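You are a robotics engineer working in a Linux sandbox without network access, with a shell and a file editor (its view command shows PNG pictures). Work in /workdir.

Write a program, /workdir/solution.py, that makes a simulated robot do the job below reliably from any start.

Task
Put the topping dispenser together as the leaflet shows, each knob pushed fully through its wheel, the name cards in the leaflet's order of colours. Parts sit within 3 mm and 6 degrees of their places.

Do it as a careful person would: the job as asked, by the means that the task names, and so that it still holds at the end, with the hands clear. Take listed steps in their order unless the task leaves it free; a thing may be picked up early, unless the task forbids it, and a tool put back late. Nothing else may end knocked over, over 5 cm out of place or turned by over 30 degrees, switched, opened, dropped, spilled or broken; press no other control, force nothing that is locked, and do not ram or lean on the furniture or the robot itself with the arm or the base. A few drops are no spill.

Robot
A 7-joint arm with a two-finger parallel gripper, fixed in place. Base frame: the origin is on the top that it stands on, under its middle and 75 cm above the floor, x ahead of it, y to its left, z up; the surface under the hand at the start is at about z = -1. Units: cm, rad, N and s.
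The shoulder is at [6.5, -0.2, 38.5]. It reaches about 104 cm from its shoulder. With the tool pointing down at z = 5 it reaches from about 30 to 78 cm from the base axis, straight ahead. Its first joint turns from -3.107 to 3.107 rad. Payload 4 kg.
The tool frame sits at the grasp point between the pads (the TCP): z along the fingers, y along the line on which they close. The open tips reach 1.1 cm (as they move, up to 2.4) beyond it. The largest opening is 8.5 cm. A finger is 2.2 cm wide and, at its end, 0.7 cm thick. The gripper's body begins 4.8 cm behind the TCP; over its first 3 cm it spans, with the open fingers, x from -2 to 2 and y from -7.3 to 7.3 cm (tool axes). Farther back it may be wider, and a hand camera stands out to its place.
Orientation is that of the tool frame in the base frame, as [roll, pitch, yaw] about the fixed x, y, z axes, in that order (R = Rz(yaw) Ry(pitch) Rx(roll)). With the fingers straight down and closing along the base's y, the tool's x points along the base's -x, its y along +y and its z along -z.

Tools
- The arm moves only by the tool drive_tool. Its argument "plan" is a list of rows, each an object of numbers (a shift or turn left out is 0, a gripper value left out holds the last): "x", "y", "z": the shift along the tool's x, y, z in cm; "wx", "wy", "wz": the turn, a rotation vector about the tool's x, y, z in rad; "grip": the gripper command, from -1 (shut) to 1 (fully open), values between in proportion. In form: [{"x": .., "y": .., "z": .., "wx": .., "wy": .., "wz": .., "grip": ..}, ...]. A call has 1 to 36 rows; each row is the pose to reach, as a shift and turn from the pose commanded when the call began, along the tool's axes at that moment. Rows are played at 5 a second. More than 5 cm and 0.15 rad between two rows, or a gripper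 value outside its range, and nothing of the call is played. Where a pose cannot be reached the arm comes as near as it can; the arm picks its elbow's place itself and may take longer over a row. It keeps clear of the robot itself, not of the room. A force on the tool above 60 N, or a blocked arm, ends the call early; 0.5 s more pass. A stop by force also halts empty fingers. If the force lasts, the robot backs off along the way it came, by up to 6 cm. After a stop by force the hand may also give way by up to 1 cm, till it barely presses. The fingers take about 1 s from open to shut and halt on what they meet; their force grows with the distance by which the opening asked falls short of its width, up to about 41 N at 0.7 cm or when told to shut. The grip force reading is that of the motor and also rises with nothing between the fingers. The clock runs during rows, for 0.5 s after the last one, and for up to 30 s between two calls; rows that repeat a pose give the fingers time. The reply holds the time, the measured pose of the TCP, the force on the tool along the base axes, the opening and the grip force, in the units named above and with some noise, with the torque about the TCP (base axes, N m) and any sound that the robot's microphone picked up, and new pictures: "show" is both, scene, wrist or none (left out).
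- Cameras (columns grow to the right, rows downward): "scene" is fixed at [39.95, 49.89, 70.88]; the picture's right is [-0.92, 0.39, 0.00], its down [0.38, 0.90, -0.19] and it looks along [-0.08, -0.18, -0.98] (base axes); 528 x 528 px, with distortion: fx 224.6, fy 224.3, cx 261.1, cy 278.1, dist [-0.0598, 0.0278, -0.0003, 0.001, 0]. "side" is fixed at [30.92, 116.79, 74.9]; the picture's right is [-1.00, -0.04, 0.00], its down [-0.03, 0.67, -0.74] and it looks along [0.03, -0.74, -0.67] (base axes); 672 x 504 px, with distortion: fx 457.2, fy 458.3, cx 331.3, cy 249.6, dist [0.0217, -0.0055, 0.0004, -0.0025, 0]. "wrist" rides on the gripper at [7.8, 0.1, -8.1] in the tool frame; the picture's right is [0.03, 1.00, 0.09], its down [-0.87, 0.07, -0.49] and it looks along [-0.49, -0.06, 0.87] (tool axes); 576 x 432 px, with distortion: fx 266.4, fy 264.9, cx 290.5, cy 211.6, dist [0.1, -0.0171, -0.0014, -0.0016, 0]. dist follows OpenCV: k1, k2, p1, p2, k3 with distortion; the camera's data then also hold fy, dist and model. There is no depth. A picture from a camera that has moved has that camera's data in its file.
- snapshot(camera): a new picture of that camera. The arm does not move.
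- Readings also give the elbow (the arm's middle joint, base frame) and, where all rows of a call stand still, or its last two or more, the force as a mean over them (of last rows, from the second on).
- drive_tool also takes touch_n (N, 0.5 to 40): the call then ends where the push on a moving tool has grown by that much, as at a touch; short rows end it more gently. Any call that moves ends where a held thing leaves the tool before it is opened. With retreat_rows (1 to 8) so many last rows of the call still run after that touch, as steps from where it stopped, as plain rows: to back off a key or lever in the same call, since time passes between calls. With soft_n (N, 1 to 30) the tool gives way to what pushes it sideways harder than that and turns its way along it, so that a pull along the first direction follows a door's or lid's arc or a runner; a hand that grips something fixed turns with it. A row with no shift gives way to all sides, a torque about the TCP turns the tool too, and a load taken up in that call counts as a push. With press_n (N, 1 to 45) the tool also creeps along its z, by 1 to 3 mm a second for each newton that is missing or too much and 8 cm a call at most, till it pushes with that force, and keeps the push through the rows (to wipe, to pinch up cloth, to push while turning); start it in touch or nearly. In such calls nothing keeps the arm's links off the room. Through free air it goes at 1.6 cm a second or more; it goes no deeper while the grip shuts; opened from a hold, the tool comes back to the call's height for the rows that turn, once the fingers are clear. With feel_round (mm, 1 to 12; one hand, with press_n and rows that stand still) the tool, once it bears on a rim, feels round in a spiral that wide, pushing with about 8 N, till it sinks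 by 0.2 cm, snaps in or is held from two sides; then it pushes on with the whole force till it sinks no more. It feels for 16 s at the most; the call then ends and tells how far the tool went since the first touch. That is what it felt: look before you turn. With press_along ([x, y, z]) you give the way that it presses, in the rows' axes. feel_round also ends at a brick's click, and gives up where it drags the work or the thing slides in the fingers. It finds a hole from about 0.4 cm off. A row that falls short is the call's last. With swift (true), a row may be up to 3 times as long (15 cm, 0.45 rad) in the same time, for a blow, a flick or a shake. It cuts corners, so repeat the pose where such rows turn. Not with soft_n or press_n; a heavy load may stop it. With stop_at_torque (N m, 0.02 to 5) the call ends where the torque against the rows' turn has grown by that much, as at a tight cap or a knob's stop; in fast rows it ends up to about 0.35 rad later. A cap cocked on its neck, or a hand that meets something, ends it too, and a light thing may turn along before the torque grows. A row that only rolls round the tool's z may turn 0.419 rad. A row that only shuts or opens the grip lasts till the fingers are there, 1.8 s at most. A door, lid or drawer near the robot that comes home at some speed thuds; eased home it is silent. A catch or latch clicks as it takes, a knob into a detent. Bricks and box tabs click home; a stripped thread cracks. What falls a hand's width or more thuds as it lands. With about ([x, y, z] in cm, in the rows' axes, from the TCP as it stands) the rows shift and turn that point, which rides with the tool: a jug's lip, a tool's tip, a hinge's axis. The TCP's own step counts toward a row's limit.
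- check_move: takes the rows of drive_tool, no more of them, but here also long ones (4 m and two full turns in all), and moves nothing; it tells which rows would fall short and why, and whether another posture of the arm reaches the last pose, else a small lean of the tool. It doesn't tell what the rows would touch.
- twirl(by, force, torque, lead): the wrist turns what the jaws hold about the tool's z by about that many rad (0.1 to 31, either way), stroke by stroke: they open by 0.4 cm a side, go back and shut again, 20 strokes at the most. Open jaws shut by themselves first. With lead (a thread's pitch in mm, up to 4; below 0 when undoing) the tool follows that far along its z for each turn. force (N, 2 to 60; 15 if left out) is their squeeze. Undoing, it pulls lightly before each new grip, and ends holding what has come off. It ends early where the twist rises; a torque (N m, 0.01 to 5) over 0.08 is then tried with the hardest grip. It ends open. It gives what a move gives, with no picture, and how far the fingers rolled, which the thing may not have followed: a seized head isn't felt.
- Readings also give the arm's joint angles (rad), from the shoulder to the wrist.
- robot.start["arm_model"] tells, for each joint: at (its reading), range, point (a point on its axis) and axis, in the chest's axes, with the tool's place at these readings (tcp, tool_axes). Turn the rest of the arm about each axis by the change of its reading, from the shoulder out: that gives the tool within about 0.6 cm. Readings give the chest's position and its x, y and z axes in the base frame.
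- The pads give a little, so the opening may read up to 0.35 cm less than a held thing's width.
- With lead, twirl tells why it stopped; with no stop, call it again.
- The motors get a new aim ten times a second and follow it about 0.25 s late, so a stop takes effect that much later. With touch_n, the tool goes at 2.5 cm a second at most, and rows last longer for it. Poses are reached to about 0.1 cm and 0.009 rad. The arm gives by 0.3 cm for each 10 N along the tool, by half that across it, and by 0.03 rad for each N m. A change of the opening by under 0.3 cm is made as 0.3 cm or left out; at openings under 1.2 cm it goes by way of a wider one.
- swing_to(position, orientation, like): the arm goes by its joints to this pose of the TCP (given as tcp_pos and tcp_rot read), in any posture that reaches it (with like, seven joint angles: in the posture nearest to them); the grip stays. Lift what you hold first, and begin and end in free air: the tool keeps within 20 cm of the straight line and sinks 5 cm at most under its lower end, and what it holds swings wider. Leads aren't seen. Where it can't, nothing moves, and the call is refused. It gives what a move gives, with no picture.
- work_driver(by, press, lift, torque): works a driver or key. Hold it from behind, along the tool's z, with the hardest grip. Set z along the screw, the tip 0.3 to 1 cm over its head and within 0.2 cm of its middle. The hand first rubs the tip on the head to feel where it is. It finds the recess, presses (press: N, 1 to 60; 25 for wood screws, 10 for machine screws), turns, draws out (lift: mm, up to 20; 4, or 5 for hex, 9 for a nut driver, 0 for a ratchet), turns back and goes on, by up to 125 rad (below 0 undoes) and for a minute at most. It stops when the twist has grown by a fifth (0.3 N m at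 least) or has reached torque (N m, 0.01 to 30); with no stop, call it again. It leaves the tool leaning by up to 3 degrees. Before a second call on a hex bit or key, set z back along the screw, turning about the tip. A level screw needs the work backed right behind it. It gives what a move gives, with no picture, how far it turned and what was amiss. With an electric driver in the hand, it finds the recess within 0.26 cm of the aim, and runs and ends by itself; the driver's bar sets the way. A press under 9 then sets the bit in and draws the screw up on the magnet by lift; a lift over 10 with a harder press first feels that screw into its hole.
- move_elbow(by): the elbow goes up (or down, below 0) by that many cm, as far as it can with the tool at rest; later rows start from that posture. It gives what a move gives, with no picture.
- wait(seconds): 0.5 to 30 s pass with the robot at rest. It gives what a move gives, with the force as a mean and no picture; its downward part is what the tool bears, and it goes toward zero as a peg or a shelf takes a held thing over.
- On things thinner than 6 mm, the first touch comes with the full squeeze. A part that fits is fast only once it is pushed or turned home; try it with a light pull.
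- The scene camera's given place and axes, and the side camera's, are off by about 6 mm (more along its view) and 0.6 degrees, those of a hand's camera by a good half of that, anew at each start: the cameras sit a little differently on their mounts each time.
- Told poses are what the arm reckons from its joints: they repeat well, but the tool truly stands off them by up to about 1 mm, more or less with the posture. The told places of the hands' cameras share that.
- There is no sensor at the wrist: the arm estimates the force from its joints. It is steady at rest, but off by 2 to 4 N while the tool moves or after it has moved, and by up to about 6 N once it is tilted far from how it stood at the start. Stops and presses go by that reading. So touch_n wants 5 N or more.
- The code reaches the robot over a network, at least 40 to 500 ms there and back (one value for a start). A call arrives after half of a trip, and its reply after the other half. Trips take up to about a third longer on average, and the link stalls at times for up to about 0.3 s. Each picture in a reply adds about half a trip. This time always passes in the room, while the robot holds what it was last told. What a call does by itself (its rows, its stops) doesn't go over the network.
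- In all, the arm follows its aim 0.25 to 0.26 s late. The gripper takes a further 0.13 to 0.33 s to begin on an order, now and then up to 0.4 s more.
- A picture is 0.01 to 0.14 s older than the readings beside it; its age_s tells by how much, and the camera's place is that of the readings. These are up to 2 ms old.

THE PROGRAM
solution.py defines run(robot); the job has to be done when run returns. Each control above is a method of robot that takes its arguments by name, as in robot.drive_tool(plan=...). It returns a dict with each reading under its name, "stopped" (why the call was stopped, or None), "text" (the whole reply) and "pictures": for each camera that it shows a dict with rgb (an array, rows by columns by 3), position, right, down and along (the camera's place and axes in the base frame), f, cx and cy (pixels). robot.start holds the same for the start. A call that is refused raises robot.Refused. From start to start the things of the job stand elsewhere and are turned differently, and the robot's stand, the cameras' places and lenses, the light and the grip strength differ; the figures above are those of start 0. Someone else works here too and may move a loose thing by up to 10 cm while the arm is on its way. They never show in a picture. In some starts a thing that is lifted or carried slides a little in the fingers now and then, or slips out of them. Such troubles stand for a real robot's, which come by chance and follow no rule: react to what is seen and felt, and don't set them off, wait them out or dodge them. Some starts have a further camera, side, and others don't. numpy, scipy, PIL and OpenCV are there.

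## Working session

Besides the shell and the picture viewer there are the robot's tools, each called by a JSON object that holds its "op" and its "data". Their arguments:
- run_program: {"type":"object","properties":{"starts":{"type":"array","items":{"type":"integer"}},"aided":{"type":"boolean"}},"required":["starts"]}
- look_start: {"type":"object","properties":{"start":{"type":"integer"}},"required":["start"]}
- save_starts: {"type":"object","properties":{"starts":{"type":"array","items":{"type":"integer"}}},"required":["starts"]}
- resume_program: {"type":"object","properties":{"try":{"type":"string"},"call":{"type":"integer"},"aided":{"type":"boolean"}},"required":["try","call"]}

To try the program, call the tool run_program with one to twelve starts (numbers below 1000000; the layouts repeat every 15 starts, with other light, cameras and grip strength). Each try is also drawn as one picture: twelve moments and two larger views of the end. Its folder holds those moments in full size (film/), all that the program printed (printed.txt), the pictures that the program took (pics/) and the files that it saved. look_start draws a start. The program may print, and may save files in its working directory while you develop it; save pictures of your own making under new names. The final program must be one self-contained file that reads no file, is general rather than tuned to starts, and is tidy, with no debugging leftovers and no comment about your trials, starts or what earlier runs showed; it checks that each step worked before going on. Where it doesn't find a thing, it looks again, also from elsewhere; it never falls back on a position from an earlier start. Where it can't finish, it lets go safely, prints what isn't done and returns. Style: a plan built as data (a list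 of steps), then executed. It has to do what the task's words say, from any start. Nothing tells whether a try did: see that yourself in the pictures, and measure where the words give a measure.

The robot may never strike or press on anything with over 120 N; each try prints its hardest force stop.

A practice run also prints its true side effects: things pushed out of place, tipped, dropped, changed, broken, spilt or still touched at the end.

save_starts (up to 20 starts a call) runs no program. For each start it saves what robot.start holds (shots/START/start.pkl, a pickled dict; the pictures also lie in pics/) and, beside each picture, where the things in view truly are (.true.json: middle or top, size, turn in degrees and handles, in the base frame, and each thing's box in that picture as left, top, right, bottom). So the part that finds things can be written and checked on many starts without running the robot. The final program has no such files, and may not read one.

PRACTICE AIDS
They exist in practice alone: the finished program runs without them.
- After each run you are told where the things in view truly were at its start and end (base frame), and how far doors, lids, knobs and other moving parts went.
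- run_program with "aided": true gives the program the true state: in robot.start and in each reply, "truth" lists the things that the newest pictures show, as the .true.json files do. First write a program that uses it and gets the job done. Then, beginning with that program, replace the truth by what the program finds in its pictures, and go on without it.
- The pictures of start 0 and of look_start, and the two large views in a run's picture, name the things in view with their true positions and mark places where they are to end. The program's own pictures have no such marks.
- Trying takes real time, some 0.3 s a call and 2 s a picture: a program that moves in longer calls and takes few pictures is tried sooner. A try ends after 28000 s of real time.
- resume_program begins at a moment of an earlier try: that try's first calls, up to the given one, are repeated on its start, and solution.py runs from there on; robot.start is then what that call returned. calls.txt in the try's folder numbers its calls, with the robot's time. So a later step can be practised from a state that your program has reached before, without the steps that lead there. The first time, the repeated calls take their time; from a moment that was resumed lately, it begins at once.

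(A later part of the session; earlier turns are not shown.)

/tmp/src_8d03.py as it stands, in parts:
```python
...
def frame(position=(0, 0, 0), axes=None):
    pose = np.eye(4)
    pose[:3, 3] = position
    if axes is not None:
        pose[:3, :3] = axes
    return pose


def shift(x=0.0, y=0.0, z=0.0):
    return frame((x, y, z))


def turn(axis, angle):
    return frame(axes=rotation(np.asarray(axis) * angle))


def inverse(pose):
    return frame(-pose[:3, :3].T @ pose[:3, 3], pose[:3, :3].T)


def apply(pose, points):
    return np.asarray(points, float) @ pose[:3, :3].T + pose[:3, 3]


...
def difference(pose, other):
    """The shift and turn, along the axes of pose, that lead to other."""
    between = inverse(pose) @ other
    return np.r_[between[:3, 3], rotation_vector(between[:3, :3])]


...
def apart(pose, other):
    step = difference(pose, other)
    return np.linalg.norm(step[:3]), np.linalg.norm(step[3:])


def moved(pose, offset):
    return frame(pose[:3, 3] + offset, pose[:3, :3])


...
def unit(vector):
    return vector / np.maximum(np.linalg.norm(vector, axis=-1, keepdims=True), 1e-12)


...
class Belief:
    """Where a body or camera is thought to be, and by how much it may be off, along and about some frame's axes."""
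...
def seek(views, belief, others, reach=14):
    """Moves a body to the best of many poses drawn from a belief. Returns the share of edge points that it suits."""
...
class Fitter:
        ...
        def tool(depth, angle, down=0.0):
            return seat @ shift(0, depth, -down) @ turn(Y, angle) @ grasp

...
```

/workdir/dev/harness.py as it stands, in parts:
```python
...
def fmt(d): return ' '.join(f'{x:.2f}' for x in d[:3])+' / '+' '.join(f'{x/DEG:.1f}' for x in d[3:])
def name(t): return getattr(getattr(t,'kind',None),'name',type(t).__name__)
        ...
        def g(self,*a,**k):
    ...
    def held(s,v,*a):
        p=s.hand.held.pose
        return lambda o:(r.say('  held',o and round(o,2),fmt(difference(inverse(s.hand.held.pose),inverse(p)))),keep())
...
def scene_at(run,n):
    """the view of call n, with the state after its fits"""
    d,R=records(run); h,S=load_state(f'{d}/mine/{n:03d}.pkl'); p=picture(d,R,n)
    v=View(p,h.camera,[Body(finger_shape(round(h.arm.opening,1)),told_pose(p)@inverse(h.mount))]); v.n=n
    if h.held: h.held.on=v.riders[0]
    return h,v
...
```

View /workdir/v/a.png

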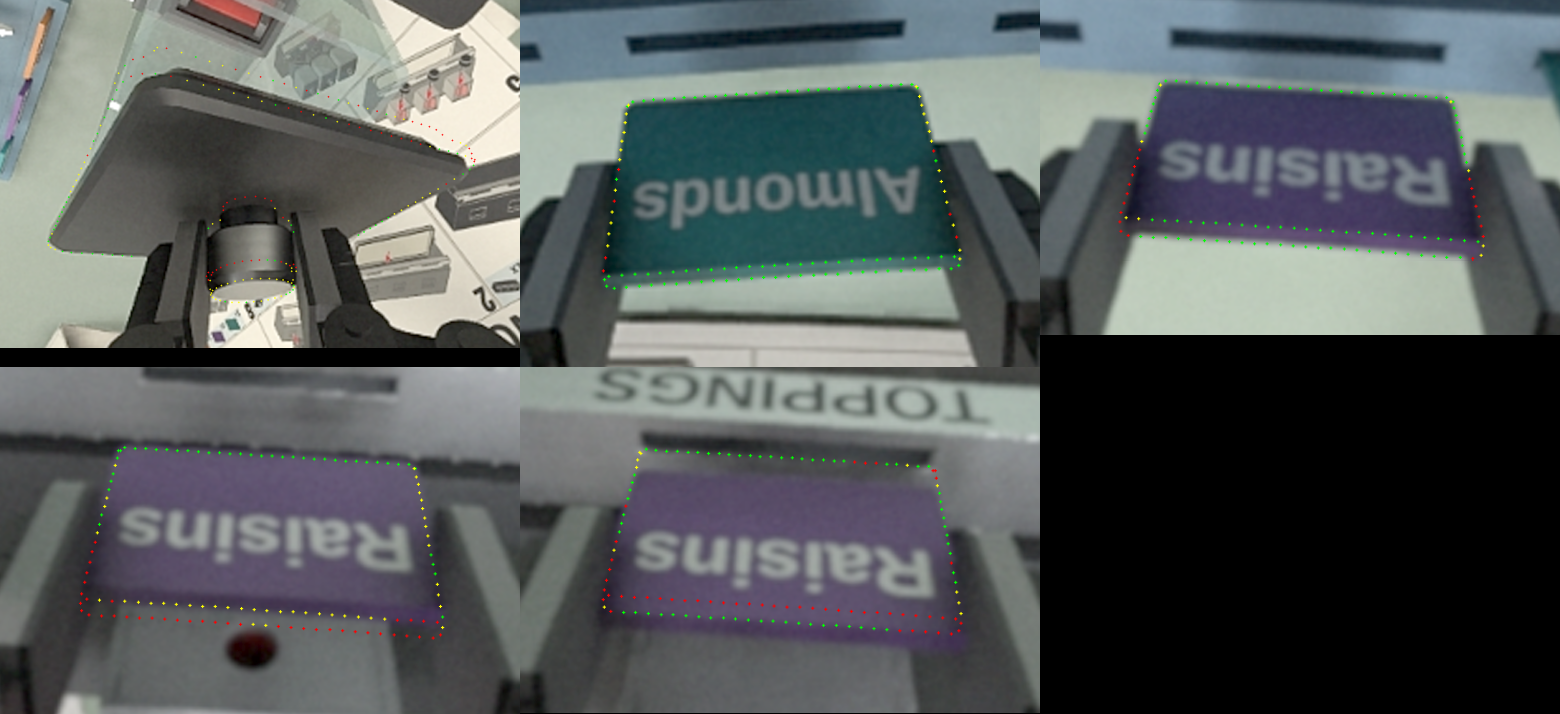

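```bash
cd /workdir/dev && cat > hb.py <<'E'
"""benchmark of see_held"""
from harness import *
import re,collections
BAD={('031_start32',1043),('031_start32',1045),('031_start32',1047),('031_start35',439),('031_start35',441),('031_start35',443)}
def cases(runs):
    for d in sorted(sum([glob.glob(f'/workdir/runs/{a}*') for a in runs],[])):
        run=d.split('/')[-1]
        for l in open(d+'/log.txt'):
            if ' take ' in l: ins=False; k=0
            if 'insert tilt' in l or 'push' in l: ins=True
            if ' held ' in l and 'thing' not in l and not ins:
                k+=1; n=int(l.split()[0][1:])
                if k in (2,3) and (run,n) not in BAD and not (run=='031_start32' and 360<n<890): yield run,n
def scene(run,n):
    h,v=scene_at(run,n); v.riders.append(h.held); return h,v
def bench(runs,f=None,every=1,trials=2):
    rng=np.random.default_rng(1); T=collections.defaultdict(list); t0=time.time()
    for run,n in list(cases(runs))[::every]:
        h,v=scene(run,n); p=h.held; ref=p.pose; F=Fitter(h); tool=v.riders[0].pose; sink=unit(-tool[2,:3]*(1,0,1))
        for t in range(trials+1):
            d=rng.uniform(0.15,0.9); pitch=rng.normal(0,9)*(t%2)+rng.normal(0,1); dx=rng.normal(0,0.1)
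            if t==0: d,pitch,dx=0,rng.normal(0,0.5),rng.normal(0,0.02)
            p.pose=moved(shift(z=1.3)@turn(Y,pitch*DEG)@shift(z=-1.3)@ref,-d*sink+dx*X)
            try: (f or Fitter.see_held)(F,v)
            except Trouble: pass
            tip=(0,KNOB_TIP,0) if p.kind is KNOB else (0,0,0)
            e=tool[:3,:3]@(apply(p.pose,tip)-apply(ref,tip)); a=apart(p.pose,ref)[1]/DEG
            T[p.kind.name.split()[-1],t>0].append(math.hypot(*e[:2])<0.12 and abs(e[2])<0.22 and a<3)
    print(' | '.join(f"{k} {sum(T[k,False])}/{len(T[k,False])} {sum(T[k,True])}/{len(T[k,True])}" for k in sorted({k for k,_ in T})),f'{time.time()-t0:.0f}s',flush=True)
def real(f=None):
    for run,n0,ns in (('031_start32',1038,(1043,1045,1047)),('031_start35',433,(439,441,443)),('031_start32',137,(142,)),('031_start36',223,(228,))):
        while not os.path.exists(f'/workdir/runs/{run}/mine/{n0:03d}.pkl'): n0+=1
        b=scene(run,n0)[0].held.pose
        for n in ns:
            h,v=scene(run,n); h.held.pose=b
            try: a=(f or Fitter.see_held)(Fitter(h),v)
            except Trouble: a=0
            c=shift(z=1.3); print(' ',run,n,round(a,2),fmt(difference(c,h.held.pose@inverse(b)@c)),'g',unit(-v.riders[0].pose[2,:3]).round(1))
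E
cat > t39.py <<'E'
from hb import *
def mk(pen=0.06,top=4,sx=0.2,zprior=0.3,good=0.6):
  def see_held(self,view):
    part,before,parts=self.hand.held,self.hand.held.pose,self.bench.parts
    down=unit(-view.riders[0].pose[2,:3]*(1,0,1)); pads=frame(1.3*Z,np.c_[np.cross(Y,down),Y,down])
    def bel(x,z,deg): return Belief(part,(x,0.03,z),(0.4,deg,0.4),pads)
    b=bel(0.08,0.015,2); seek([view],b,parts,10); out=[(fit([(view,part)],[b],parts),part.pose)]
    if out[0][0]<good or apart(inverse(before),inverse(part.pose))[0]>0.08:
        G=[]
        for pitch,slide in itertools.product(range(-24,25,6),(0.1,0.7)):
            part.pose=pads@shift(z=slide)@turn(Y,pitch*DEG)@inverse(pads)@before
            G.append((seek([view],bel(sx,0.3,3),parts,24),part.pose))
        for _,pose in sorted(G,key=lambda g:-g[0])[:top]:
            part.pose=before; wide=bel(0.1,zprior,10); part.pose=pose
            seek([view],bel(0.1,0.15,2),parts,10)
            out.append((fit([(view,part)],[wide],parts)-pen,part.pose))
    a,part.pose=max(out,key=lambda o:o[0]); return a
  return see_held
if __name__=='__main__':
  if sys.argv[1]=='0': bench(['031'],every=2); real()
  else: bench(['031'],mk(),every=2); real(mk())
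E
(python t39.py 0 > /tmp/o0 2>&1 &  python t39.py 1 > /tmp/o1 2>&1; wait; cat /tmp/o0 /tmp/o1)
```

```text
card 18/18 29/36 | catcher 6/6 5/12 | chute 18/18 34/36 | hopper 9/9 13/18 | lid 14/14 27/28 | wheel 19/19 36/38 25s
  031_start32 1043 0.49 -0.23 0.00 0.00 / 0.0 4.9 -0.0 g [0.1 0.  1. ]
  031_start32 1045 0.49 0.05 -0.00 0.35 / -0.0 3.4 0.0 g [0.2 0.  1. ]
  031_start32 1047 0.45 0.22 0.00 1.25 / -0.0 0.0 -0.0 g [0.2 0.  1. ]
  031_start35 439 0.37 0.16 0.00 -0.19 / -0.2 14.4 0.1 g [0.3 0.  0.9]
  031_start35 441 0.36 -0.29 0.01 0.00 / -0.1 1.0 -0.1 g [0.6 0.  0.8]
  031_start35 443 0.32 0.08 0.01 -0.16 / -0.2 2.0 0.1 g [0.6 0.  0.8]
  031_start32 142 0.73 0.29 0.00 0.23 / -0.0 -1.2 -0.1 g [0.5 0.  0.9]
  031_start36 228 0.64 -0.01 0.00 0.68 / 0.3 -0.3 0.1 g [0. 0. 1.]
card 18/18 23/36 | catcher 6/6 8/12 | chute 18/18 36/36 | hopper 9/9 18/18 | lid 14/14 28/28 | wheel 19/19 36/38 69s
  031_start32 1043 0.48 -0.09 0.00 -0.21 / -0.0 5.2 -0.0 g [0.1 0.  1. ]
  031_start32 1045 0.45 0.31 0.00 1.39 / -0.0 -8.5 0.0 g [0.2 0.  1. ]
  031_start32 1047 0.49 0.29 0.00 1.41 / -0.0 -9.0 0.0 g [0.2 0.  1. ]
  031_start35 439 0.43 -0.13 -0.02 0.07 / -0.3 15.0 0.4 g [0.3 0.  0.9]
  031_start35 441 0.42 -0.24 0.00 0.06 / -0.0 12.8 -0.0 g [0.6 0.  0.8]
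  031_start35 443 0.41 -0.19 0.02 0.13 / -0.3 14.8 0.3 g [0.6 0.  0.8]
  031_start32 142 0.71 0.27 0.00 0.24 / -0.0 -1.3 -0.0 g [0.5 0.  0.9]
  031_start36 228 0.64 -0.00 -0.00 0.67 / 0.3 -0.3 0.2 g [0. 0. 1.]
```

```bash
cd /workdir; ls; wc -l src/*.py; cat src/a_base.py src/b_shape.py
```

```text
dev
pics
runs
shots
solution.py
src
start0
v
  103 src/a_base.py
  109 src/b_shape.py
  118 src/c_parts.py
  290 src/d_view.py
  144 src/e_arm.py
  138 src/f_kinds.py
  186 src/g_bench.py
  113 src/h_hand.py
  160 src/i_survey.py
  122 src/j_choice.py
  317 src/k_job.py
   72 src/l_run.py
 1872 total
import contextlib
import functools
import itertools
import math
from dataclasses import dataclass, field

import cv2
import numpy as np
from scipy.spatial import ConvexHull
from scipy.spatial.distance import cdist
from scipy.spatial.transform import Rotation

# ----------------------------------------------------------------------------------------------
# Rigid transforms (4 x 4, cm)
# ----------------------------------------------------------------------------------------------

X, Y, Z = np.eye(3)
DEG = math.pi / 180


def rotation(vector):
    return cv2.Rodrigues(np.array(vector, float))[0]


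def rotation_vector(matrix):
    return Rotation.from_matrix(matrix).as_rotvec()


def frame(position=(0, 0, 0), axes=None):
    pose = np.eye(4)
    pose[:3, 3] = position
    if axes is not None:
        pose[:3, :3] = axes
    return pose


def shift(x=0.0, y=0.0, z=0.0):
    return frame((x, y, z))


def turn(axis, angle):
    return frame(axes=rotation(np.asarray(axis) * angle))


def inverse(pose):
    return frame(-pose[:3, :3].T @ pose[:3, 3], pose[:3, :3].T)


def apply(pose, points):
    return np.asarray(points, float) @ pose[:3, :3].T + pose[:3, 3]


def nudged(pose, step):
    """The pose after a small shift and turn along its own axes."""
    return pose @ frame(step[:3], rotation(step[3:]))


def difference(pose, other):
    """The shift and turn, along the axes of pose, that lead to other."""
    between = inverse(pose) @ other
    return np.r_[between[:3, 3], rotation_vector(between[:3, :3])]


def adjoint(pose):
    """Maps a small shift and turn along a pose's own axes to the same motion along its parent's."""
    axes = pose[:3, :3]
    return np.block([[axes, np.cross(pose[:3, 3], axes.T).T], [np.zeros((3, 3)), axes]])


def apart(pose, other):
    step = difference(pose, other)
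    return np.linalg.norm(step[:3]), np.linalg.norm(step[3:])


def moved(pose, offset):
    return frame(pose[:3, 3] + offset, pose[:3, :3])


def heading(pose):
    return math.atan2(pose[1, 0], pose[0, 0])


def wrapped(angle, period=2 * math.pi):
    return (angle + period / 2) % period - period / 2


def tilt(tool):
    """The angle between the fingers and straight down."""
    return math.acos(np.clip(-tool[2, 2], -1, 1))


def turns(axis, count):
    return [turn(axis, 2 * math.pi * k / count) for k in range(count)]


def unit(vector):
    return vector / np.maximum(np.linalg.norm(vector, axis=-1, keepdims=True), 1e-12)


def orthonormal(axes):
    left, _, right = np.linalg.svd(axes)
    return left @ right


# ----------------------------------------------------------------------------------------------
# Shapes: unions of convex pieces, each with its rough colour
# ----------------------------------------------------------------------------------------------

NOTHING, MATT, SHINY, CLEAR, VAGUE = range(5)


class Piece:
    """The convex hull of some corners. A clear piece tints what is behind it; a vague one only hides it."""

    def __init__(self, corners, colour=(0, 0, 0), finish=MATT):
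        self.corners, self.colour, self.finish = np.array(corners, float), np.array(colour, float), finish
        planes = ConvexHull(self.corners).equations
        self.planes = planes[np.unique(planes.round(4) + 0.0, axis=0, return_index=True)[1]]

    def edges(self):
        on_face = np.abs(self.corners @ self.planes[:, :3].T + self.planes[:, 3]) < 1e-4
        shared = on_face.astype(int) @ on_face.T
        return [(self.corners[i], self.corners[j]) for i, j in zip(*np.nonzero(np.triu(shared, 1) >= 2))]

    def placed(self, pose):
        return Piece(apply(pose, self.corners), self.colour, self.finish)


def span(extent):
    return (-extent, extent) if np.isscalar(extent) else extent


def box(x, y, z, *look, **kind):
    return Piece(list(itertools.product(span(x), span(y), span(z))), *look, **kind)


def loft(axis, sections, *look, **kind):
    """The hull of outlines that lie across the axis with that index, given as (outline, place) pairs."""
    return Piece([np.insert(np.array(point, float), axis, place) for outline, place in sections for point in outline],
                 *look, **kind)


def prism(outline, axis, extent, *look, **kind):
    return loft(axis, [(outline, end) for end in span(extent)], *look, **kind)


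def polygon(radius, sides):
    angles = np.arange(sides) * 2 * math.pi / sides
    return radius * np.c_[np.cos(angles), np.sin(angles)]


def rounded(half_x, half_y, radius):
    return [(arc + (half_x - radius, half_y - radius)) * signs
            for signs in itertools.product((1, -1), (1, -1)) for arc in polygon(radius, 8)[:3]]


def turned(pieces, axis, count):
    return [piece.placed(pose) for pose in turns(axis, count) for piece in pieces]


def mirrored(pieces, *axes):
    for axis in axes:
        pieces = pieces + [piece.placed(frame(axes=np.eye(3) - 2 * np.outer(axis, axis))) for piece in pieces]
    return pieces


class Shape:
    """Pieces, with points along their edges."""

    def __init__(self, pieces, spacing=1.0):
        self.pieces = pieces
        self.corners = np.vstack([piece.corners for piece in pieces])
        self.low, self.high = self.corners.min(0), self.corners.max(0)
        self.middle, self.radius = (self.low + self.high) / 2, np.linalg.norm(self.high - self.low) / 2
        self.planes = np.vstack([piece.planes for piece in pieces]).astype(np.float32)
        self.first = np.cumsum([0] + [len(piece.planes) for piece in pieces[:-1]])
        self.colours = np.array([piece.colour for piece in pieces])
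        self.finishes = np.array([piece.finish for piece in pieces])
        points, tangents = [np.zeros((0, 3))], [np.zeros((0, 3))]
        for a, b in (edge for piece in pieces if piece.finish != VAGUE for edge in piece.edges()):
            count = int(np.linalg.norm(b - a) / spacing + 0.75)
            points.append(a + np.outer((np.arange(count) + 0.5) / max(count, 1), b - a))
            tangents.append(np.tile(unit(b - a), (count, 1)))
        points = np.vstack(points)
        keep = self.distance(points) > -0.02
        self.points, self.tangents = points[keep], np.vstack(tangents)[keep]
        self.skin = np.vstack([self.points, self.corners])

    def distance(self, points):
        """A lower bound of each point's distance from the shape, below 0 inside it."""
        heights = self.planes[:, :3] @ points.astype(np.float32).T + self.planes[:, 3:]
        return np.maximum.reduceat(heights, self.first).min(0)

    def gap(self, other, pose, most):
        """The room between this shape and another at a pose in its frame, up to most."""
        for shape, points in ((self, apply(pose, other.skin)), (other, apply(inverse(pose), self.skin))):
            near = ((points > shape.low - most) & (points < shape.high + most)).all(1)
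            most = shape.distance(points[near]).min(initial=most)
        return most

    def cast(self, origin, rays):
        """For each ray the range of its first solid hit, the piece and normal there, and that of a clear hit."""
        rate = self.planes[:, :3] @ rays.astype(np.float32).T + np.float32(1e-9)
        reach = -(self.planes[:, :3] @ origin + self.planes[:, 3]).astype(np.float32)[:, None] / rate
        entries = np.where(rate < 0, reach, -np.inf)
        enter = np.maximum.reduceat(entries, self.first)
        leave = np.minimum.reduceat(np.where(rate > 0, reach, np.inf), self.first)
        ranges = np.where((enter < leave) & (enter > 0), enter, np.inf)
        veil = ranges[self.finishes == CLEAR].min(0, initial=np.inf)
        ranges[self.finishes == CLEAR] = np.inf
        nearest = ranges.min(0)
        return nearest, ranges.argmin(0), self.planes[(entries == nearest).argmax(0), :3], veil
```

```bash
cd /workdir; cat src/c_parts.py src/d_view.py
```

```text
# ----------------------------------------------------------------------------------------------
# The things of the job. Each stands on z = 0 of its own frame, or has its axis along y.
# In the stand's frame the origin is under the middle hole and the front is towards -y.
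# ----------------------------------------------------------------------------------------------

TABLE, TINT = np.array([0.66, 0.78, 0.68]), np.array([0.38, 0.49, 0.48])
BLACK, DARK, GREY = (0.07, 0.07, 0.07), (0.29, 0.29, 0.31), (0.7, 0.71, 0.75)
STEEL, WHITE, GLASS = (0.82, 0.82, 0.85), (0.9, 0.89, 0.88), (0.56, 0.65, 0.7)
RED, BLUE = (0.75, 0.2, 0.15), (0.42, 0.57, 0.75)
CARD_COLOURS = {"orange": (0.9, 0.55, 0.25), "purple": (0.6, 0.3, 0.75), "teal": (0.25, 0.65, 0.65)}

PITCH, STAND_FLOOR, STAND_TOP, RAIL_TOP, SLOT_Y = 10.5, 0.55, 8.6, 7.78, -6.39
CHUTE_TOP, SPIGOT, AXLE_HEIGHT = 6.6, 1.6, 5.1
HOPPER_TOP, COLLAR_DEPTH, LIP = 11.5, 0.7, 0.8
KNOB_TIP, KNOB_SHOULDER, KNOB_HEAD = 4.35, -1.35, -3.38
LEAFLET_PAGE = shift(z=0.48) @ turn(X, 60 * DEG)
LEAFLET_STRIPS = [(4.9, 2.05, 0), (10.5, 2.05, 0), (16.2, 2.05, 0)]


def stand_shape():
    def strip(y, z, half_gap, *look):
        return mirrored([box((PITCH + half_gap, 17), y, z, *look), box((half_gap, PITCH - half_gap), y, z, *look)], X)

    top, rail, slot, inside = (7.76, STAND_TOP), (6.3, RAIL_TOP), (SLOT_Y - 0.26, SLOT_Y + 0.26), (STAND_FLOOR, 7.76)
    return Shape([box(17, (-7.12, 4.57), (0.08, STAND_FLOOR), BLACK), box(15.2, (3.2, 4.57), inside, DARK)]
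                 + mirrored([box((15.2, 17), (-5.45, 4.57), inside, DARK)], X)
                 + [box(17, (1.7, 4.57), top, DARK), box(17, (-4.49, -1.7), top, DARK)] + strip(1.7, top, 2.2, DARK)
                 + [box(17, (-7.12, slot[0]), rail, STEEL, SHINY), box(17, (slot[1], -4.49), rail, STEEL, SHINY),
                    box(17, slot, (6.3, 6.4), BLACK)] + strip(slot, rail, 2.88, STEEL, SHINY), 0.5)


def catcher_shape():
    sides = [box(14.2, (5.3, 5.6), (0, 1.6), WHITE), box((14.55, 14.85), 4.95, (0, 1.6), WHITE)]
    return Shape([prism(rounded(14.8, 5.55, 0.8), 2, (0, 0.25), WHITE)] + mirrored(sides[:1], Y)
                 + mirrored(sides[1:], X), 0.6)


def chute_shape():
    walls = (SPIGOT, CHUTE_TOP)
    cheek = prism([(2.42, 3), (2.42, 6.3), (1.5, 6.3), (0.86, 5.4), (0.86, 3)], 1, (2.0, 2.5), GREY)
    return Shape(mirrored([box((2.5, 2.8), 2.8, walls, GREY)], X) + mirrored([cheek], X, Y)
                 + mirrored([box(2.5, (2.5, 2.8), walls, GREY), box(0.86, (2.0, 2.5), (3, 4.24), GREY)], Y)
                 + [box(2.5, 2.5, (SPIGOT, 2), (0.35, 0.35, 0.37)), box(1.7, 1.2, (2, 2.01), BLACK),
                    box(2.1, 1.6, (0, SPIGOT), GREY)], 0.3)


def wheel_shape():
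    return Shape([prism(polygon(0.84, 12), 1, 2.4, RED), prism(polygon(0.52, 6), 1, 2.41, BLACK)]
                 + turned([box((0.7, 2.3), 1.85, 0.11, RED)], Y, 6), 0.3)


def knob_shape():
    shaft = [(polygon(0.5, 6), KNOB_SHOULDER), (polygon(0.5, 6), KNOB_TIP - 0.7), (polygon(0.23, 6), KNOB_TIP)]
    return Shape([prism(polygon(1.62, 24), 1, (-4.35, -2.4), (0.17, 0.17, 0.17)), loft(1, shaft, STEEL, SHINY),
                  prism(polygon(0.68, 12), 1, (-2.4, KNOB_SHOULDER), (0.17, 0.17, 0.17))], 0.2)


def hopper_shape():
    funnel = [([(-3.23, 3.23), (3.23, 3.23), (2.4, 2.4), (-2.4, 2.4)], 1.15),
              ([(-4.3, 4.3), (4.3, 4.3), (4, 4), (-4, 4)], 3.5)]
    return Shape(turned([loft(2, funnel, finish=CLEAR), box(4.0, (4.0, 4.3), (3.5, HOPPER_TOP - 0.03), finish=CLEAR),
                         box(3.9, (4.0, 4.3), (HOPPER_TOP - 0.02, HOPPER_TOP), GLASS),
                         box(3.23, (2.9, 3.23), (0, COLLAR_DEPTH), BLACK),
                         box(3.23, (2.4, 3.23), (COLLAR_DEPTH, 1.14), BLACK)], Z, 4), 0.4)


def lid_shape():
    lip = [(itertools.product(span(half), span(half)), z) for half, z in ((3.75, 0), (3.9, 0.35), (3.9, 0.87))]
    return Shape([prism(rounded(4.4, 4.4, 0.57), 2, (0.87, 1.25), (0.36, 0.36, 0.38), SHINY), loft(2, lip, DARK),
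                  prism(polygon(0.75, 8), 2, (1.25, 1.9), DARK), prism(polygon(1.15, 12), 2, (1.9, 3.02), DARK),
                  prism(polygon(1.03, 16), 2, (3.02, 3.44), STEEL, SHINY)], 0.3)


def card_shape(colour):
    return Shape([box(2.8, 0.2, (0, 3.4), colour)], 0.2)


def tray_shape():
    return Shape([box(11.5, (-12.2, -1), (0, 0.6), BLUE), box(11.5, 1, (0, 1.7), BLUE),
                  box(10.5, (-4.9, -4), (0.6, 1.8), BLUE)], 0.8)


def on_leaflet(pieces):
    return [piece.placed(LEAFLET_PAGE) for piece in pieces]


def leaflet_shape(x=20.7, y=(0, 30.2)):
    return Shape(on_leaflet([box(x, y, (-0.2, 0), WHITE, SHINY), box((1.3, 19.7), (3.1, 8), (0, 0.01), DARK)]), 0.8)


def tip_reach(opening):
    """How far the fingertips stand beyond the TCP."""
    return 1.1 + math.sqrt(32.66 - (opening / 2 - 0.62) ** 2) - math.sqrt(32.66 - (4.25 - 0.62) ** 2)


def fingers(opening):
    tip, half = tip_reach(opening), opening / 2
    pad = [(x * side, tip - z) for side in (-1, 1) for x, z in ((1.1, 3.75), (1.1, 0.45), (0.65, 0))]
    back = [(half + 0.65, tip - 0.4), (half + 1.35, tip - 1.1), (half + 1.35, tip - 4), (half + 0.65, tip - 4)]
    link = [(half - 0.1, tip - 3.8), (half + 1.4, tip - 3.8), (half + 3.1, tip - 4.6), (6.3 + half / 4.25, -7.5),
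            (6.3 + half / 4.25, -9.5), (0.3, -9.5)]
    return mirrored([prism(pad, 1, (half, half + 0.65), (0.2, 0.2, 0.2)), prism(back, 0, 1.1, finish=VAGUE),
                     prism(link, 0, 2, finish=VAGUE)], Y) + [box(2, 4, (-11, -4.8), finish=VAGUE)]


@functools.lru_cache(maxsize=None)
def finger_shape(opening):
    return Shape(fingers(opening), 0.25)


@functools.lru_cache(maxsize=None)
def hand_shape(opening):
    """The fingers, the gripper's body, its cameras and the wrist."""
    return Shape([Piece(piece.corners) for piece in fingers(opening)]
                 + [prism(polygon(4.0, 8), 2, (-16, -8.8)), prism(polygon(5.0, 8), 2, (-35, -16)),
                    box((3, 10.3), 1.8, (-12.5, -8.3)), box((3.5, 8), 4.6, (-17.5, -14.3)),
                    box((-5.3, -2.9), 2, (-12.6, -8.8))], 1.2)

# ----------------------------------------------------------------------------------------------
# Pictures, and finding shapes in them
# ----------------------------------------------------------------------------------------------

class Camera:
    """A camera's error of mounting: its true pose is its told pose times pose."""

    def __init__(self):
        self.pose = np.eye(4)


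class Body:
    """A shape at a pose, which is given in the frame of what it rides on, else in the base frame."""

    def __init__(self, shape, pose, on=None):
        self.shape, self.pose, self.on = shape, pose, on

    @property
    def place(self):
        return self.pose if self.on is None else self.on.place @ self.pose

    def ride(self, carrier):
        """Stays where it is, but from now on moves with a carrier, or with none."""
        self.pose, self.on = self.place if carrier is None else inverse(carrier.place) @ self.place, carrier


def told_pose(picture):
    return frame(picture["position"], orthonormal(np.array([picture["right"], picture["down"], picture["along"]]).T))


class View:
    def __init__(self, picture, camera, riders=()):
        self.told, self.camera, self.riders = told_pose(picture), camera, list(riders)
        self.focal = np.array([picture["f"], picture.get("fy", picture["f"])])
        self.centre = np.array([picture["cx"], picture["cy"]])
        self.dist = np.array(picture.get("dist", np.zeros(5)), float)
        self.rgb = np.ascontiguousarray(picture["rgb"], np.uint8)
        self.size = np.array(self.rgb.shape[1::-1])

    @property
    def pose(self):
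        return self.told @ self.camera.pose

    def levelled(self):
        """The picture, scaled so that the commonest bright greenish colour becomes the table's."""
        colours = cv2.blur(self.rgb, (5, 5))[::6, ::6].reshape(-1, 3) + 1.0
        logs = np.log(colours)
        features = np.c_[logs[:, 1] / 0.2, (logs[:, 1] - logs[:, 0]) / 0.03, (logs[:, 1] - logs[:, 2]) / 0.03]
        weights = np.clip(logs[:, 1] - logs[:, 0], 1e-3, 0.1) * colours[:, 1] ** 2
        nearness = np.exp(-0.5 * cdist(features[::13], features, "sqeuclidean")) * weights
        likeliest = nearness[nearness.sum(1).argmax()]
        return cv2.GaussianBlur(self.rgb * np.float32(TABLE * likeliest.sum() / (likeliest @ colours)), (0, 0), 0.8)

    def pixels(self, local):
        """Where points given in the camera's frame show; far outside if they don't."""
        depth = np.maximum(local[..., 2], 1e-3)
        x, y = local[..., 0] / depth, local[..., 1] / depth
        r2 = x * x + y * y
        k1, k2, p1, p2, k3 = self.dist
        gain = 1 + r2 * (k1 + r2 * (k2 + r2 * k3))
        bent = np.stack([x * gain + 2 * p1 * x * y + p2 * (r2 + 2 * x * x),
                         y * gain + p1 * (r2 + 2 * y * y) + 2 * p2 * x * y], -1)
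        return np.where((r2 < 2.6)[..., None], bent * self.focal + self.centre, -1000.0)

    def project(self, points):
        return self.pixels(apply(inverse(self.pose), points))

    def shows(self, pixels, margin=3):
        return ((pixels >= margin) & (pixels < self.size - 1 - margin)).all(-1)

    def trace(self, rays, bodies):
        """The range, expected colour and finish of what lies along rays (base frame)."""
        eye = self.pose[:3, 3]
        ranges, veils, colours = np.full(len(rays), 1e3), np.full(len(rays), 1e3), np.tile(TABLE, (len(rays), 1))
        finishes = np.full(len(rays), NOTHING)
        for body in bodies:
            pose, shape = body.place, body.shape
            towards = apply(pose, shape.middle) - eye
            near = np.flatnonzero(towards @ towards - np.maximum(rays @ towards, 0) ** 2 < shape.radius ** 2)
            if len(near):
                reach, piece, normal, veil = shape.cast(apply(inverse(pose), eye), rays[near] @ pose[:3, :3])
                first = reach < ranges[near]
                light = 0.55 + 0.45 * np.clip(normal[first] @ pose[2, :3], 0, 1)
                hit, piece = near[first], piece[first]
                ranges[hit], finishes[hit] = reach[first], shape.finishes[piece]
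                colours[hit] = shape.colours[piece] * light[:, None]
                veils[near] = np.minimum(veils[near], veil)
        tinted = veils < ranges
        colours[tinted] = 0.4 * colours[tinted] + 0.6 * TINT
        return ranges, colours, np.where(tinted & (finishes == NOTHING), CLEAR, finishes)

    def share_seen(self, points, bodies=()):
        """The share of some points that are in the picture and not hidden."""
        sight = points - self.pose[:3, 3]
        ranges = self.trace(unit(sight), [*bodies, *self.riders])[0]
        return np.mean(self.shows(self.project(points)) & (ranges > np.linalg.norm(sight, axis=1) - 1))

    def expect(self, points, bodies):
        """The colour and finish that should show in line with a grid of points."""
        _, colours, finishes = self.trace(unit(points.reshape(-1, 3) - self.pose[:3, 3]), bodies)
        return colours.reshape(points.shape).astype(np.float32), finishes.reshape(points.shape[:-1])


def sample(image, pixels):
    pixels = pixels.astype(np.float32)
    return cv2.remap(image, pixels[..., 0], pixels[..., 1], cv2.INTER_LINEAR, borderMode=cv2.BORDER_REPLICATE)


def vivid(colours):
    """Colours with their hue stressed, since shade changes it less than brightness."""
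    return 2.5 * colours - 1.5 * colours.mean(-1, keepdims=True)


def matches(view, body, yaws, slide, others, ground):
    """Turns a body about the vertical and slides it by up to slide cm; returns the best (score, pose) pairs.

    ground: the bodies on which it lies, if not on the table.
    """
    cell = max(0.28, body.shape.radius / 24)
    rim, room = round(1.0 / cell), math.ceil(slide / cell)
    ticks = np.arange(-room - rim - int(body.shape.radius / cell), room + rim + int(body.shape.radius / cell) + 1) * cell
    middle = apply(body.place, body.shape.middle)
    points = middle + np.stack([*np.meshgrid(ticks, ticks), np.zeros((len(ticks),) * 2)], -1)
    pixels = view.project(points)
    known, finishes = view.expect(points, list(others) + view.riders)
    seen = vivid(sample(view.levelled, pixels) - known)
    seen[(finishes == VAGUE) | ~view.shows(pixels)] = 0
    seen += np.random.default_rng(0).normal(0, 0.03, seen.shape).astype(np.float32)
    best, best_yaw = np.zeros((2 * room + 1,) * 2, np.float32), np.zeros((2 * room + 1,) * 2)
    inner = points[room:-room, room:-room]
    background = view.expect(inner, ground)[0]
    for yaw in yaws:
        trial = Body(body.shape, frame(middle) @ turn(Z, yaw) @ moved(body.place, -middle))
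        colours = view.expect(inner, [trial, *ground])[0] - background
        if not colours.any():
            continue
        mask = cv2.dilate(np.uint8(colours.any(2)), np.ones((2 * rim + 1,) * 2, np.uint8))
        left, top, width, height = cv2.boundingRect(mask)
        cut = np.s_[top:top + height, left:left + width]
        score = cv2.matchTemplate(seen[top:top + height + 2 * room, left:left + width + 2 * room],
                                  vivid(cv2.GaussianBlur(colours, (0, 0), 0.7))[cut], cv2.TM_CCOEFF_NORMED,
                                  mask=mask[cut])
        best_yaw[score > best] = yaw
        best = np.fmax(best, score)
    peaks = np.argwhere((best == cv2.dilate(best, np.ones((9, 9), np.uint8))) & (best > 0.3))
    return [(float(best[row, column]), frame(middle + ((column - room) * cell, (row - room) * cell, 0))
             @ turn(Z, best_yaw[row, column]) @ moved(body.place, -middle)) for row, column in peaks]


class Outline:
    """The edge points of a body that a view should show, with the colour step expected at each."""

    def __init__(self, view, body, others, most=400):
        self.view, self.body = view, body
        self.points, self.tangents = body.shape.points, body.shape.tangents
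        local, pixels, normals = self.locate()
        inside = np.flatnonzero(view.shows(pixels))
        local, normals = local[inside], normals[inside]
        across = np.c_[normals, np.zeros(len(local))] * local[:, 2:] * 0.6 / view.focal[0]
        rays = unit(np.vstack([local + across, local - across])) @ view.pose[:3, :3].T
        scene = [body] + [other for other in [*others, *view.riders] if other is not body]
        ranges, colours, finishes = (np.stack(np.split(part, 2)) for part in view.trace(rays, scene))
        step = colours[0] - colours[1]
        contrast, shiny = np.linalg.norm(vivid(step), axis=1), (finishes == SHINY).any(0)
        behind, vague = ranges - 0.988 * np.linalg.norm(local, axis=1), finishes == VAGUE
        keep = np.flatnonzero((behind > np.where(vague, 3, -0.05)).all(0) & (contrast > np.where(shiny, 0.1, 0.2)))
        if len(keep) > most:
            keep = keep[np.linspace(0, len(keep) - 1, most).astype(int)]
        self.points, self.tangents, self.step = self.points[inside[keep]], self.tangents[inside[keep]], unit(step[keep])
        glassy = (finishes.min(0, initial=VAGUE) == NOTHING) & (finishes.max(0, initial=NOTHING) == CLEAR)
        self.either_way, self.found = (shiny & (contrast < 0.7) | glassy | vague.any(0))[keep], pixels[inside[keep]]

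    def locate(self):
        to_camera = inverse(self.view.pose) @ self.body.place
        local = apply(to_camera, self.points)
        pixels = self.view.pixels(local)
        along = unit(self.view.pixels(local + 0.01 * self.tangents @ to_camera[:3, :3].T) - pixels)
        return local, pixels, along[:, ::-1] * (1, -1)

    def profiles(self, reach):
        """The colours across each point, every half pixel, and how well they step as expected."""
        _, pixels, normals = self.locate()
        spots = pixels[:, None] + np.arange(-reach - 3, reach + 3.01, 0.5)[:, None] * normals[:, None]
        colours = sum(sample(self.view.rgb, spots + slide * normals[:, None, ::-1] * (1, -1)).astype(np.float32)
                      for slide in (-1, 0, 1)) / 3
        slope = cv2.filter2D(colours, -1, np.array([[-1, -3, -3, 0, 3, 3, 1]]) / 12.0)[:, 5:-5]
        slope = np.where(self.either_way[:, None], np.linalg.norm(slope, axis=2) - 1.5,
                         np.einsum("nkc,nc->nk", slope, self.step))
        before, here, after = slope[:, :-2], slope[:, 1:-1], slope[:, 2:]
        return colours, np.where((here > before) & (here >= after) & (here > 3), here, 0)

    def search(self, reach):
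        """Finds for each point the likeliest step within reach (pixels); sets found and strength."""
        _, pixels, normals = self.locate()
        colours, steps = self.profiles(reach)
        rows, offsets = np.arange(len(pixels)), np.arange(-reach, reach + 0.01, 0.5)
        best = (np.sqrt(steps) * np.exp(-0.5 * (offsets / (0.7 * reach)) ** 2)).argmax(1)
        self.strength = np.minimum(steps[rows, best] / 12, 1)
        # A lens blurs light itself, so the middle of a step is taken from the squares of the values.
        rises = np.diff(colours[rows[:, None], best[:, None] + np.arange(13)] ** 2, axis=1)
        rises = np.maximum(np.einsum("nkc,nc->nk", rises, unit(rises[:, 3:-3].sum(1))), 1e-6)
        ticks, middle = np.arange(-2.75, 3, 0.5), np.zeros(len(rows))
        for _ in range(4):
            weights = rises * np.exp(-0.5 * ((ticks - middle[:, None]) / 1.2) ** 2)
            middle = weights @ ticks / weights.sum(1)
        self.found = pixels + np.where(self.strength > 0, offsets[best] + middle, 0)[:, None] * normals

    def residuals(self):
        """Misses in pixels, and their derivatives by the body's pose and by the camera's."""
        local, pixels, normals = self.locate()
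        flat = local[:, :2] / local[:, 2:]
        gain = self.view.focal[0] / local[:, 2:] * (1 + 2 * self.view.dist[0] * (flat ** 2).sum(1, keepdims=True))
        by_local = gain * np.c_[normals, -(normals * flat).sum(1)]
        by_point = by_local @ (inverse(self.view.pose) @ self.body.place)[:3, :3]
        return (((self.found - pixels) * normals).sum(1), np.c_[by_point, np.cross(self.points, by_point)],
                -np.c_[by_local, np.cross(local, by_local)])

    def agreement(self):
        """How many points lie on an edge of the picture."""
        self.search(2)
        return float((np.minimum(2 * self.strength, 1) * (np.abs(self.residuals()[0]) < 1.2)).sum())


class Belief:
    """Where a body or camera is thought to be, and by how much it may be off, along and about some frame's axes."""

    def __init__(self, thing, cm, degrees, about=None):
        self.thing, self.pose = thing, thing.pose
        spread = np.r_[np.broadcast_to(cm, 3), np.broadcast_to(degrees, 3) * DEG]
        self.root = (np.eye(6) if about is None else adjoint(inverse(about) @ thing.pose)) / spread[:, None]


DRAWS = np.vstack([np.zeros(6), np.random.default_rng(0).normal(size=(1500, 6))])


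def seek(views, belief, others, reach=14):
    """Moves a body to the best of many poses drawn from a belief. Returns the share of edge points that it suits."""
    body, rates, merits = belief.thing, [np.zeros((0, 6))], [np.zeros((0, 4 * reach + 1))]
    for outline in (Outline(view, body, others, 300 // len(views)) for view in views):
        if len(outline.points):
            rates.append(outline.residuals()[1])
            merits.append(np.sqrt(np.minimum(outline.profiles(reach)[1] / 12, 1)))
    spread, best = np.linalg.inv(belief.root), np.zeros(6)
    rates, merits = np.float32(2 * np.vstack(rates) @ spread), np.pad(np.vstack(merits), ((0, 0), (6, 6)))
    for scale, count, slack in ((1.0, 1500, 5), (0.3, 500, 3), (0.1, 200, 3)):
        table = np.float32(np.max([np.roll(merits, k, 1) * (1 - (k / (slack + 1)) ** 2) for k in range(-slack, slack + 1)], 0))
        draws = best + scale * DRAWS[:count]
        columns = np.clip(rates @ np.float32(draws.T) + (2 * reach + 6.5), 0, table.shape[1] - 1).astype(np.int32)
        shares = np.take_along_axis(table, columns, 1).sum(0) / (len(table) + 10)
        best = draws[(shares - 0.004 * (draws ** 2).sum(1)).argmax()]
    body.pose = nudged(body.pose, spread @ best)
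    return shares.max()


def fit(sightings, beliefs, others=(), reaches=(3, 2.5, 2)):
    """Moves the things of the beliefs till the bodies' edges meet those in the views.

    sightings: pairs of a view and a body. Returns the share of edge points that agree.
    """
    slots = {id(belief.thing): slice(6 * k, 6 * k + 6) for k, belief in enumerate(beliefs)}
    outlines = []
    for stage, reach in enumerate(reaches):
        if stage in (0, len(reaches) - 2):
            outlines = [Outline(view, body, others) for view, body in sightings]
            outlines = [outline for outline in outlines if len(outline.points)]
        for outline in outlines:
            outline.search(reach)
        for _ in range(2):
            normal, pull = np.zeros((6 * len(beliefs),) * 2), np.zeros(6 * len(beliefs))
            for belief in beliefs:
                slot, information = slots[id(belief.thing)], belief.root.T @ belief.root
                normal[slot, slot] += information
                pull[slot] += information @ difference(belief.thing.pose, belief.pose)
            for outline in outlines:
                miss, by_body, by_camera = outline.residuals()
                jacobian = np.zeros((len(miss), len(pull)))
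                by_carrier = by_body @ adjoint(inverse(outline.body.pose))
                for thing, part in ((outline.body, by_body), (outline.body.on, by_carrier),
                                    (outline.view.camera, by_camera)):
                    if id(thing) in slots:
                        jacobian[:, slots[id(thing)]] = part
                weight = 0.3 * outline.strength / (1 + (miss / (0.35 * reach)) ** 2)
                normal += jacobian.T @ (jacobian * weight[:, None])
                pull += jacobian.T @ (miss * weight)
            step = np.linalg.solve(normal, pull)
            for belief in beliefs:
                belief.thing.pose = nudged(belief.thing.pose, step[slots[id(belief.thing)]])
    return sum(outline.agreement() for outline in outlines) / (sum(len(outline.points) for outline in outlines) + 10)
```

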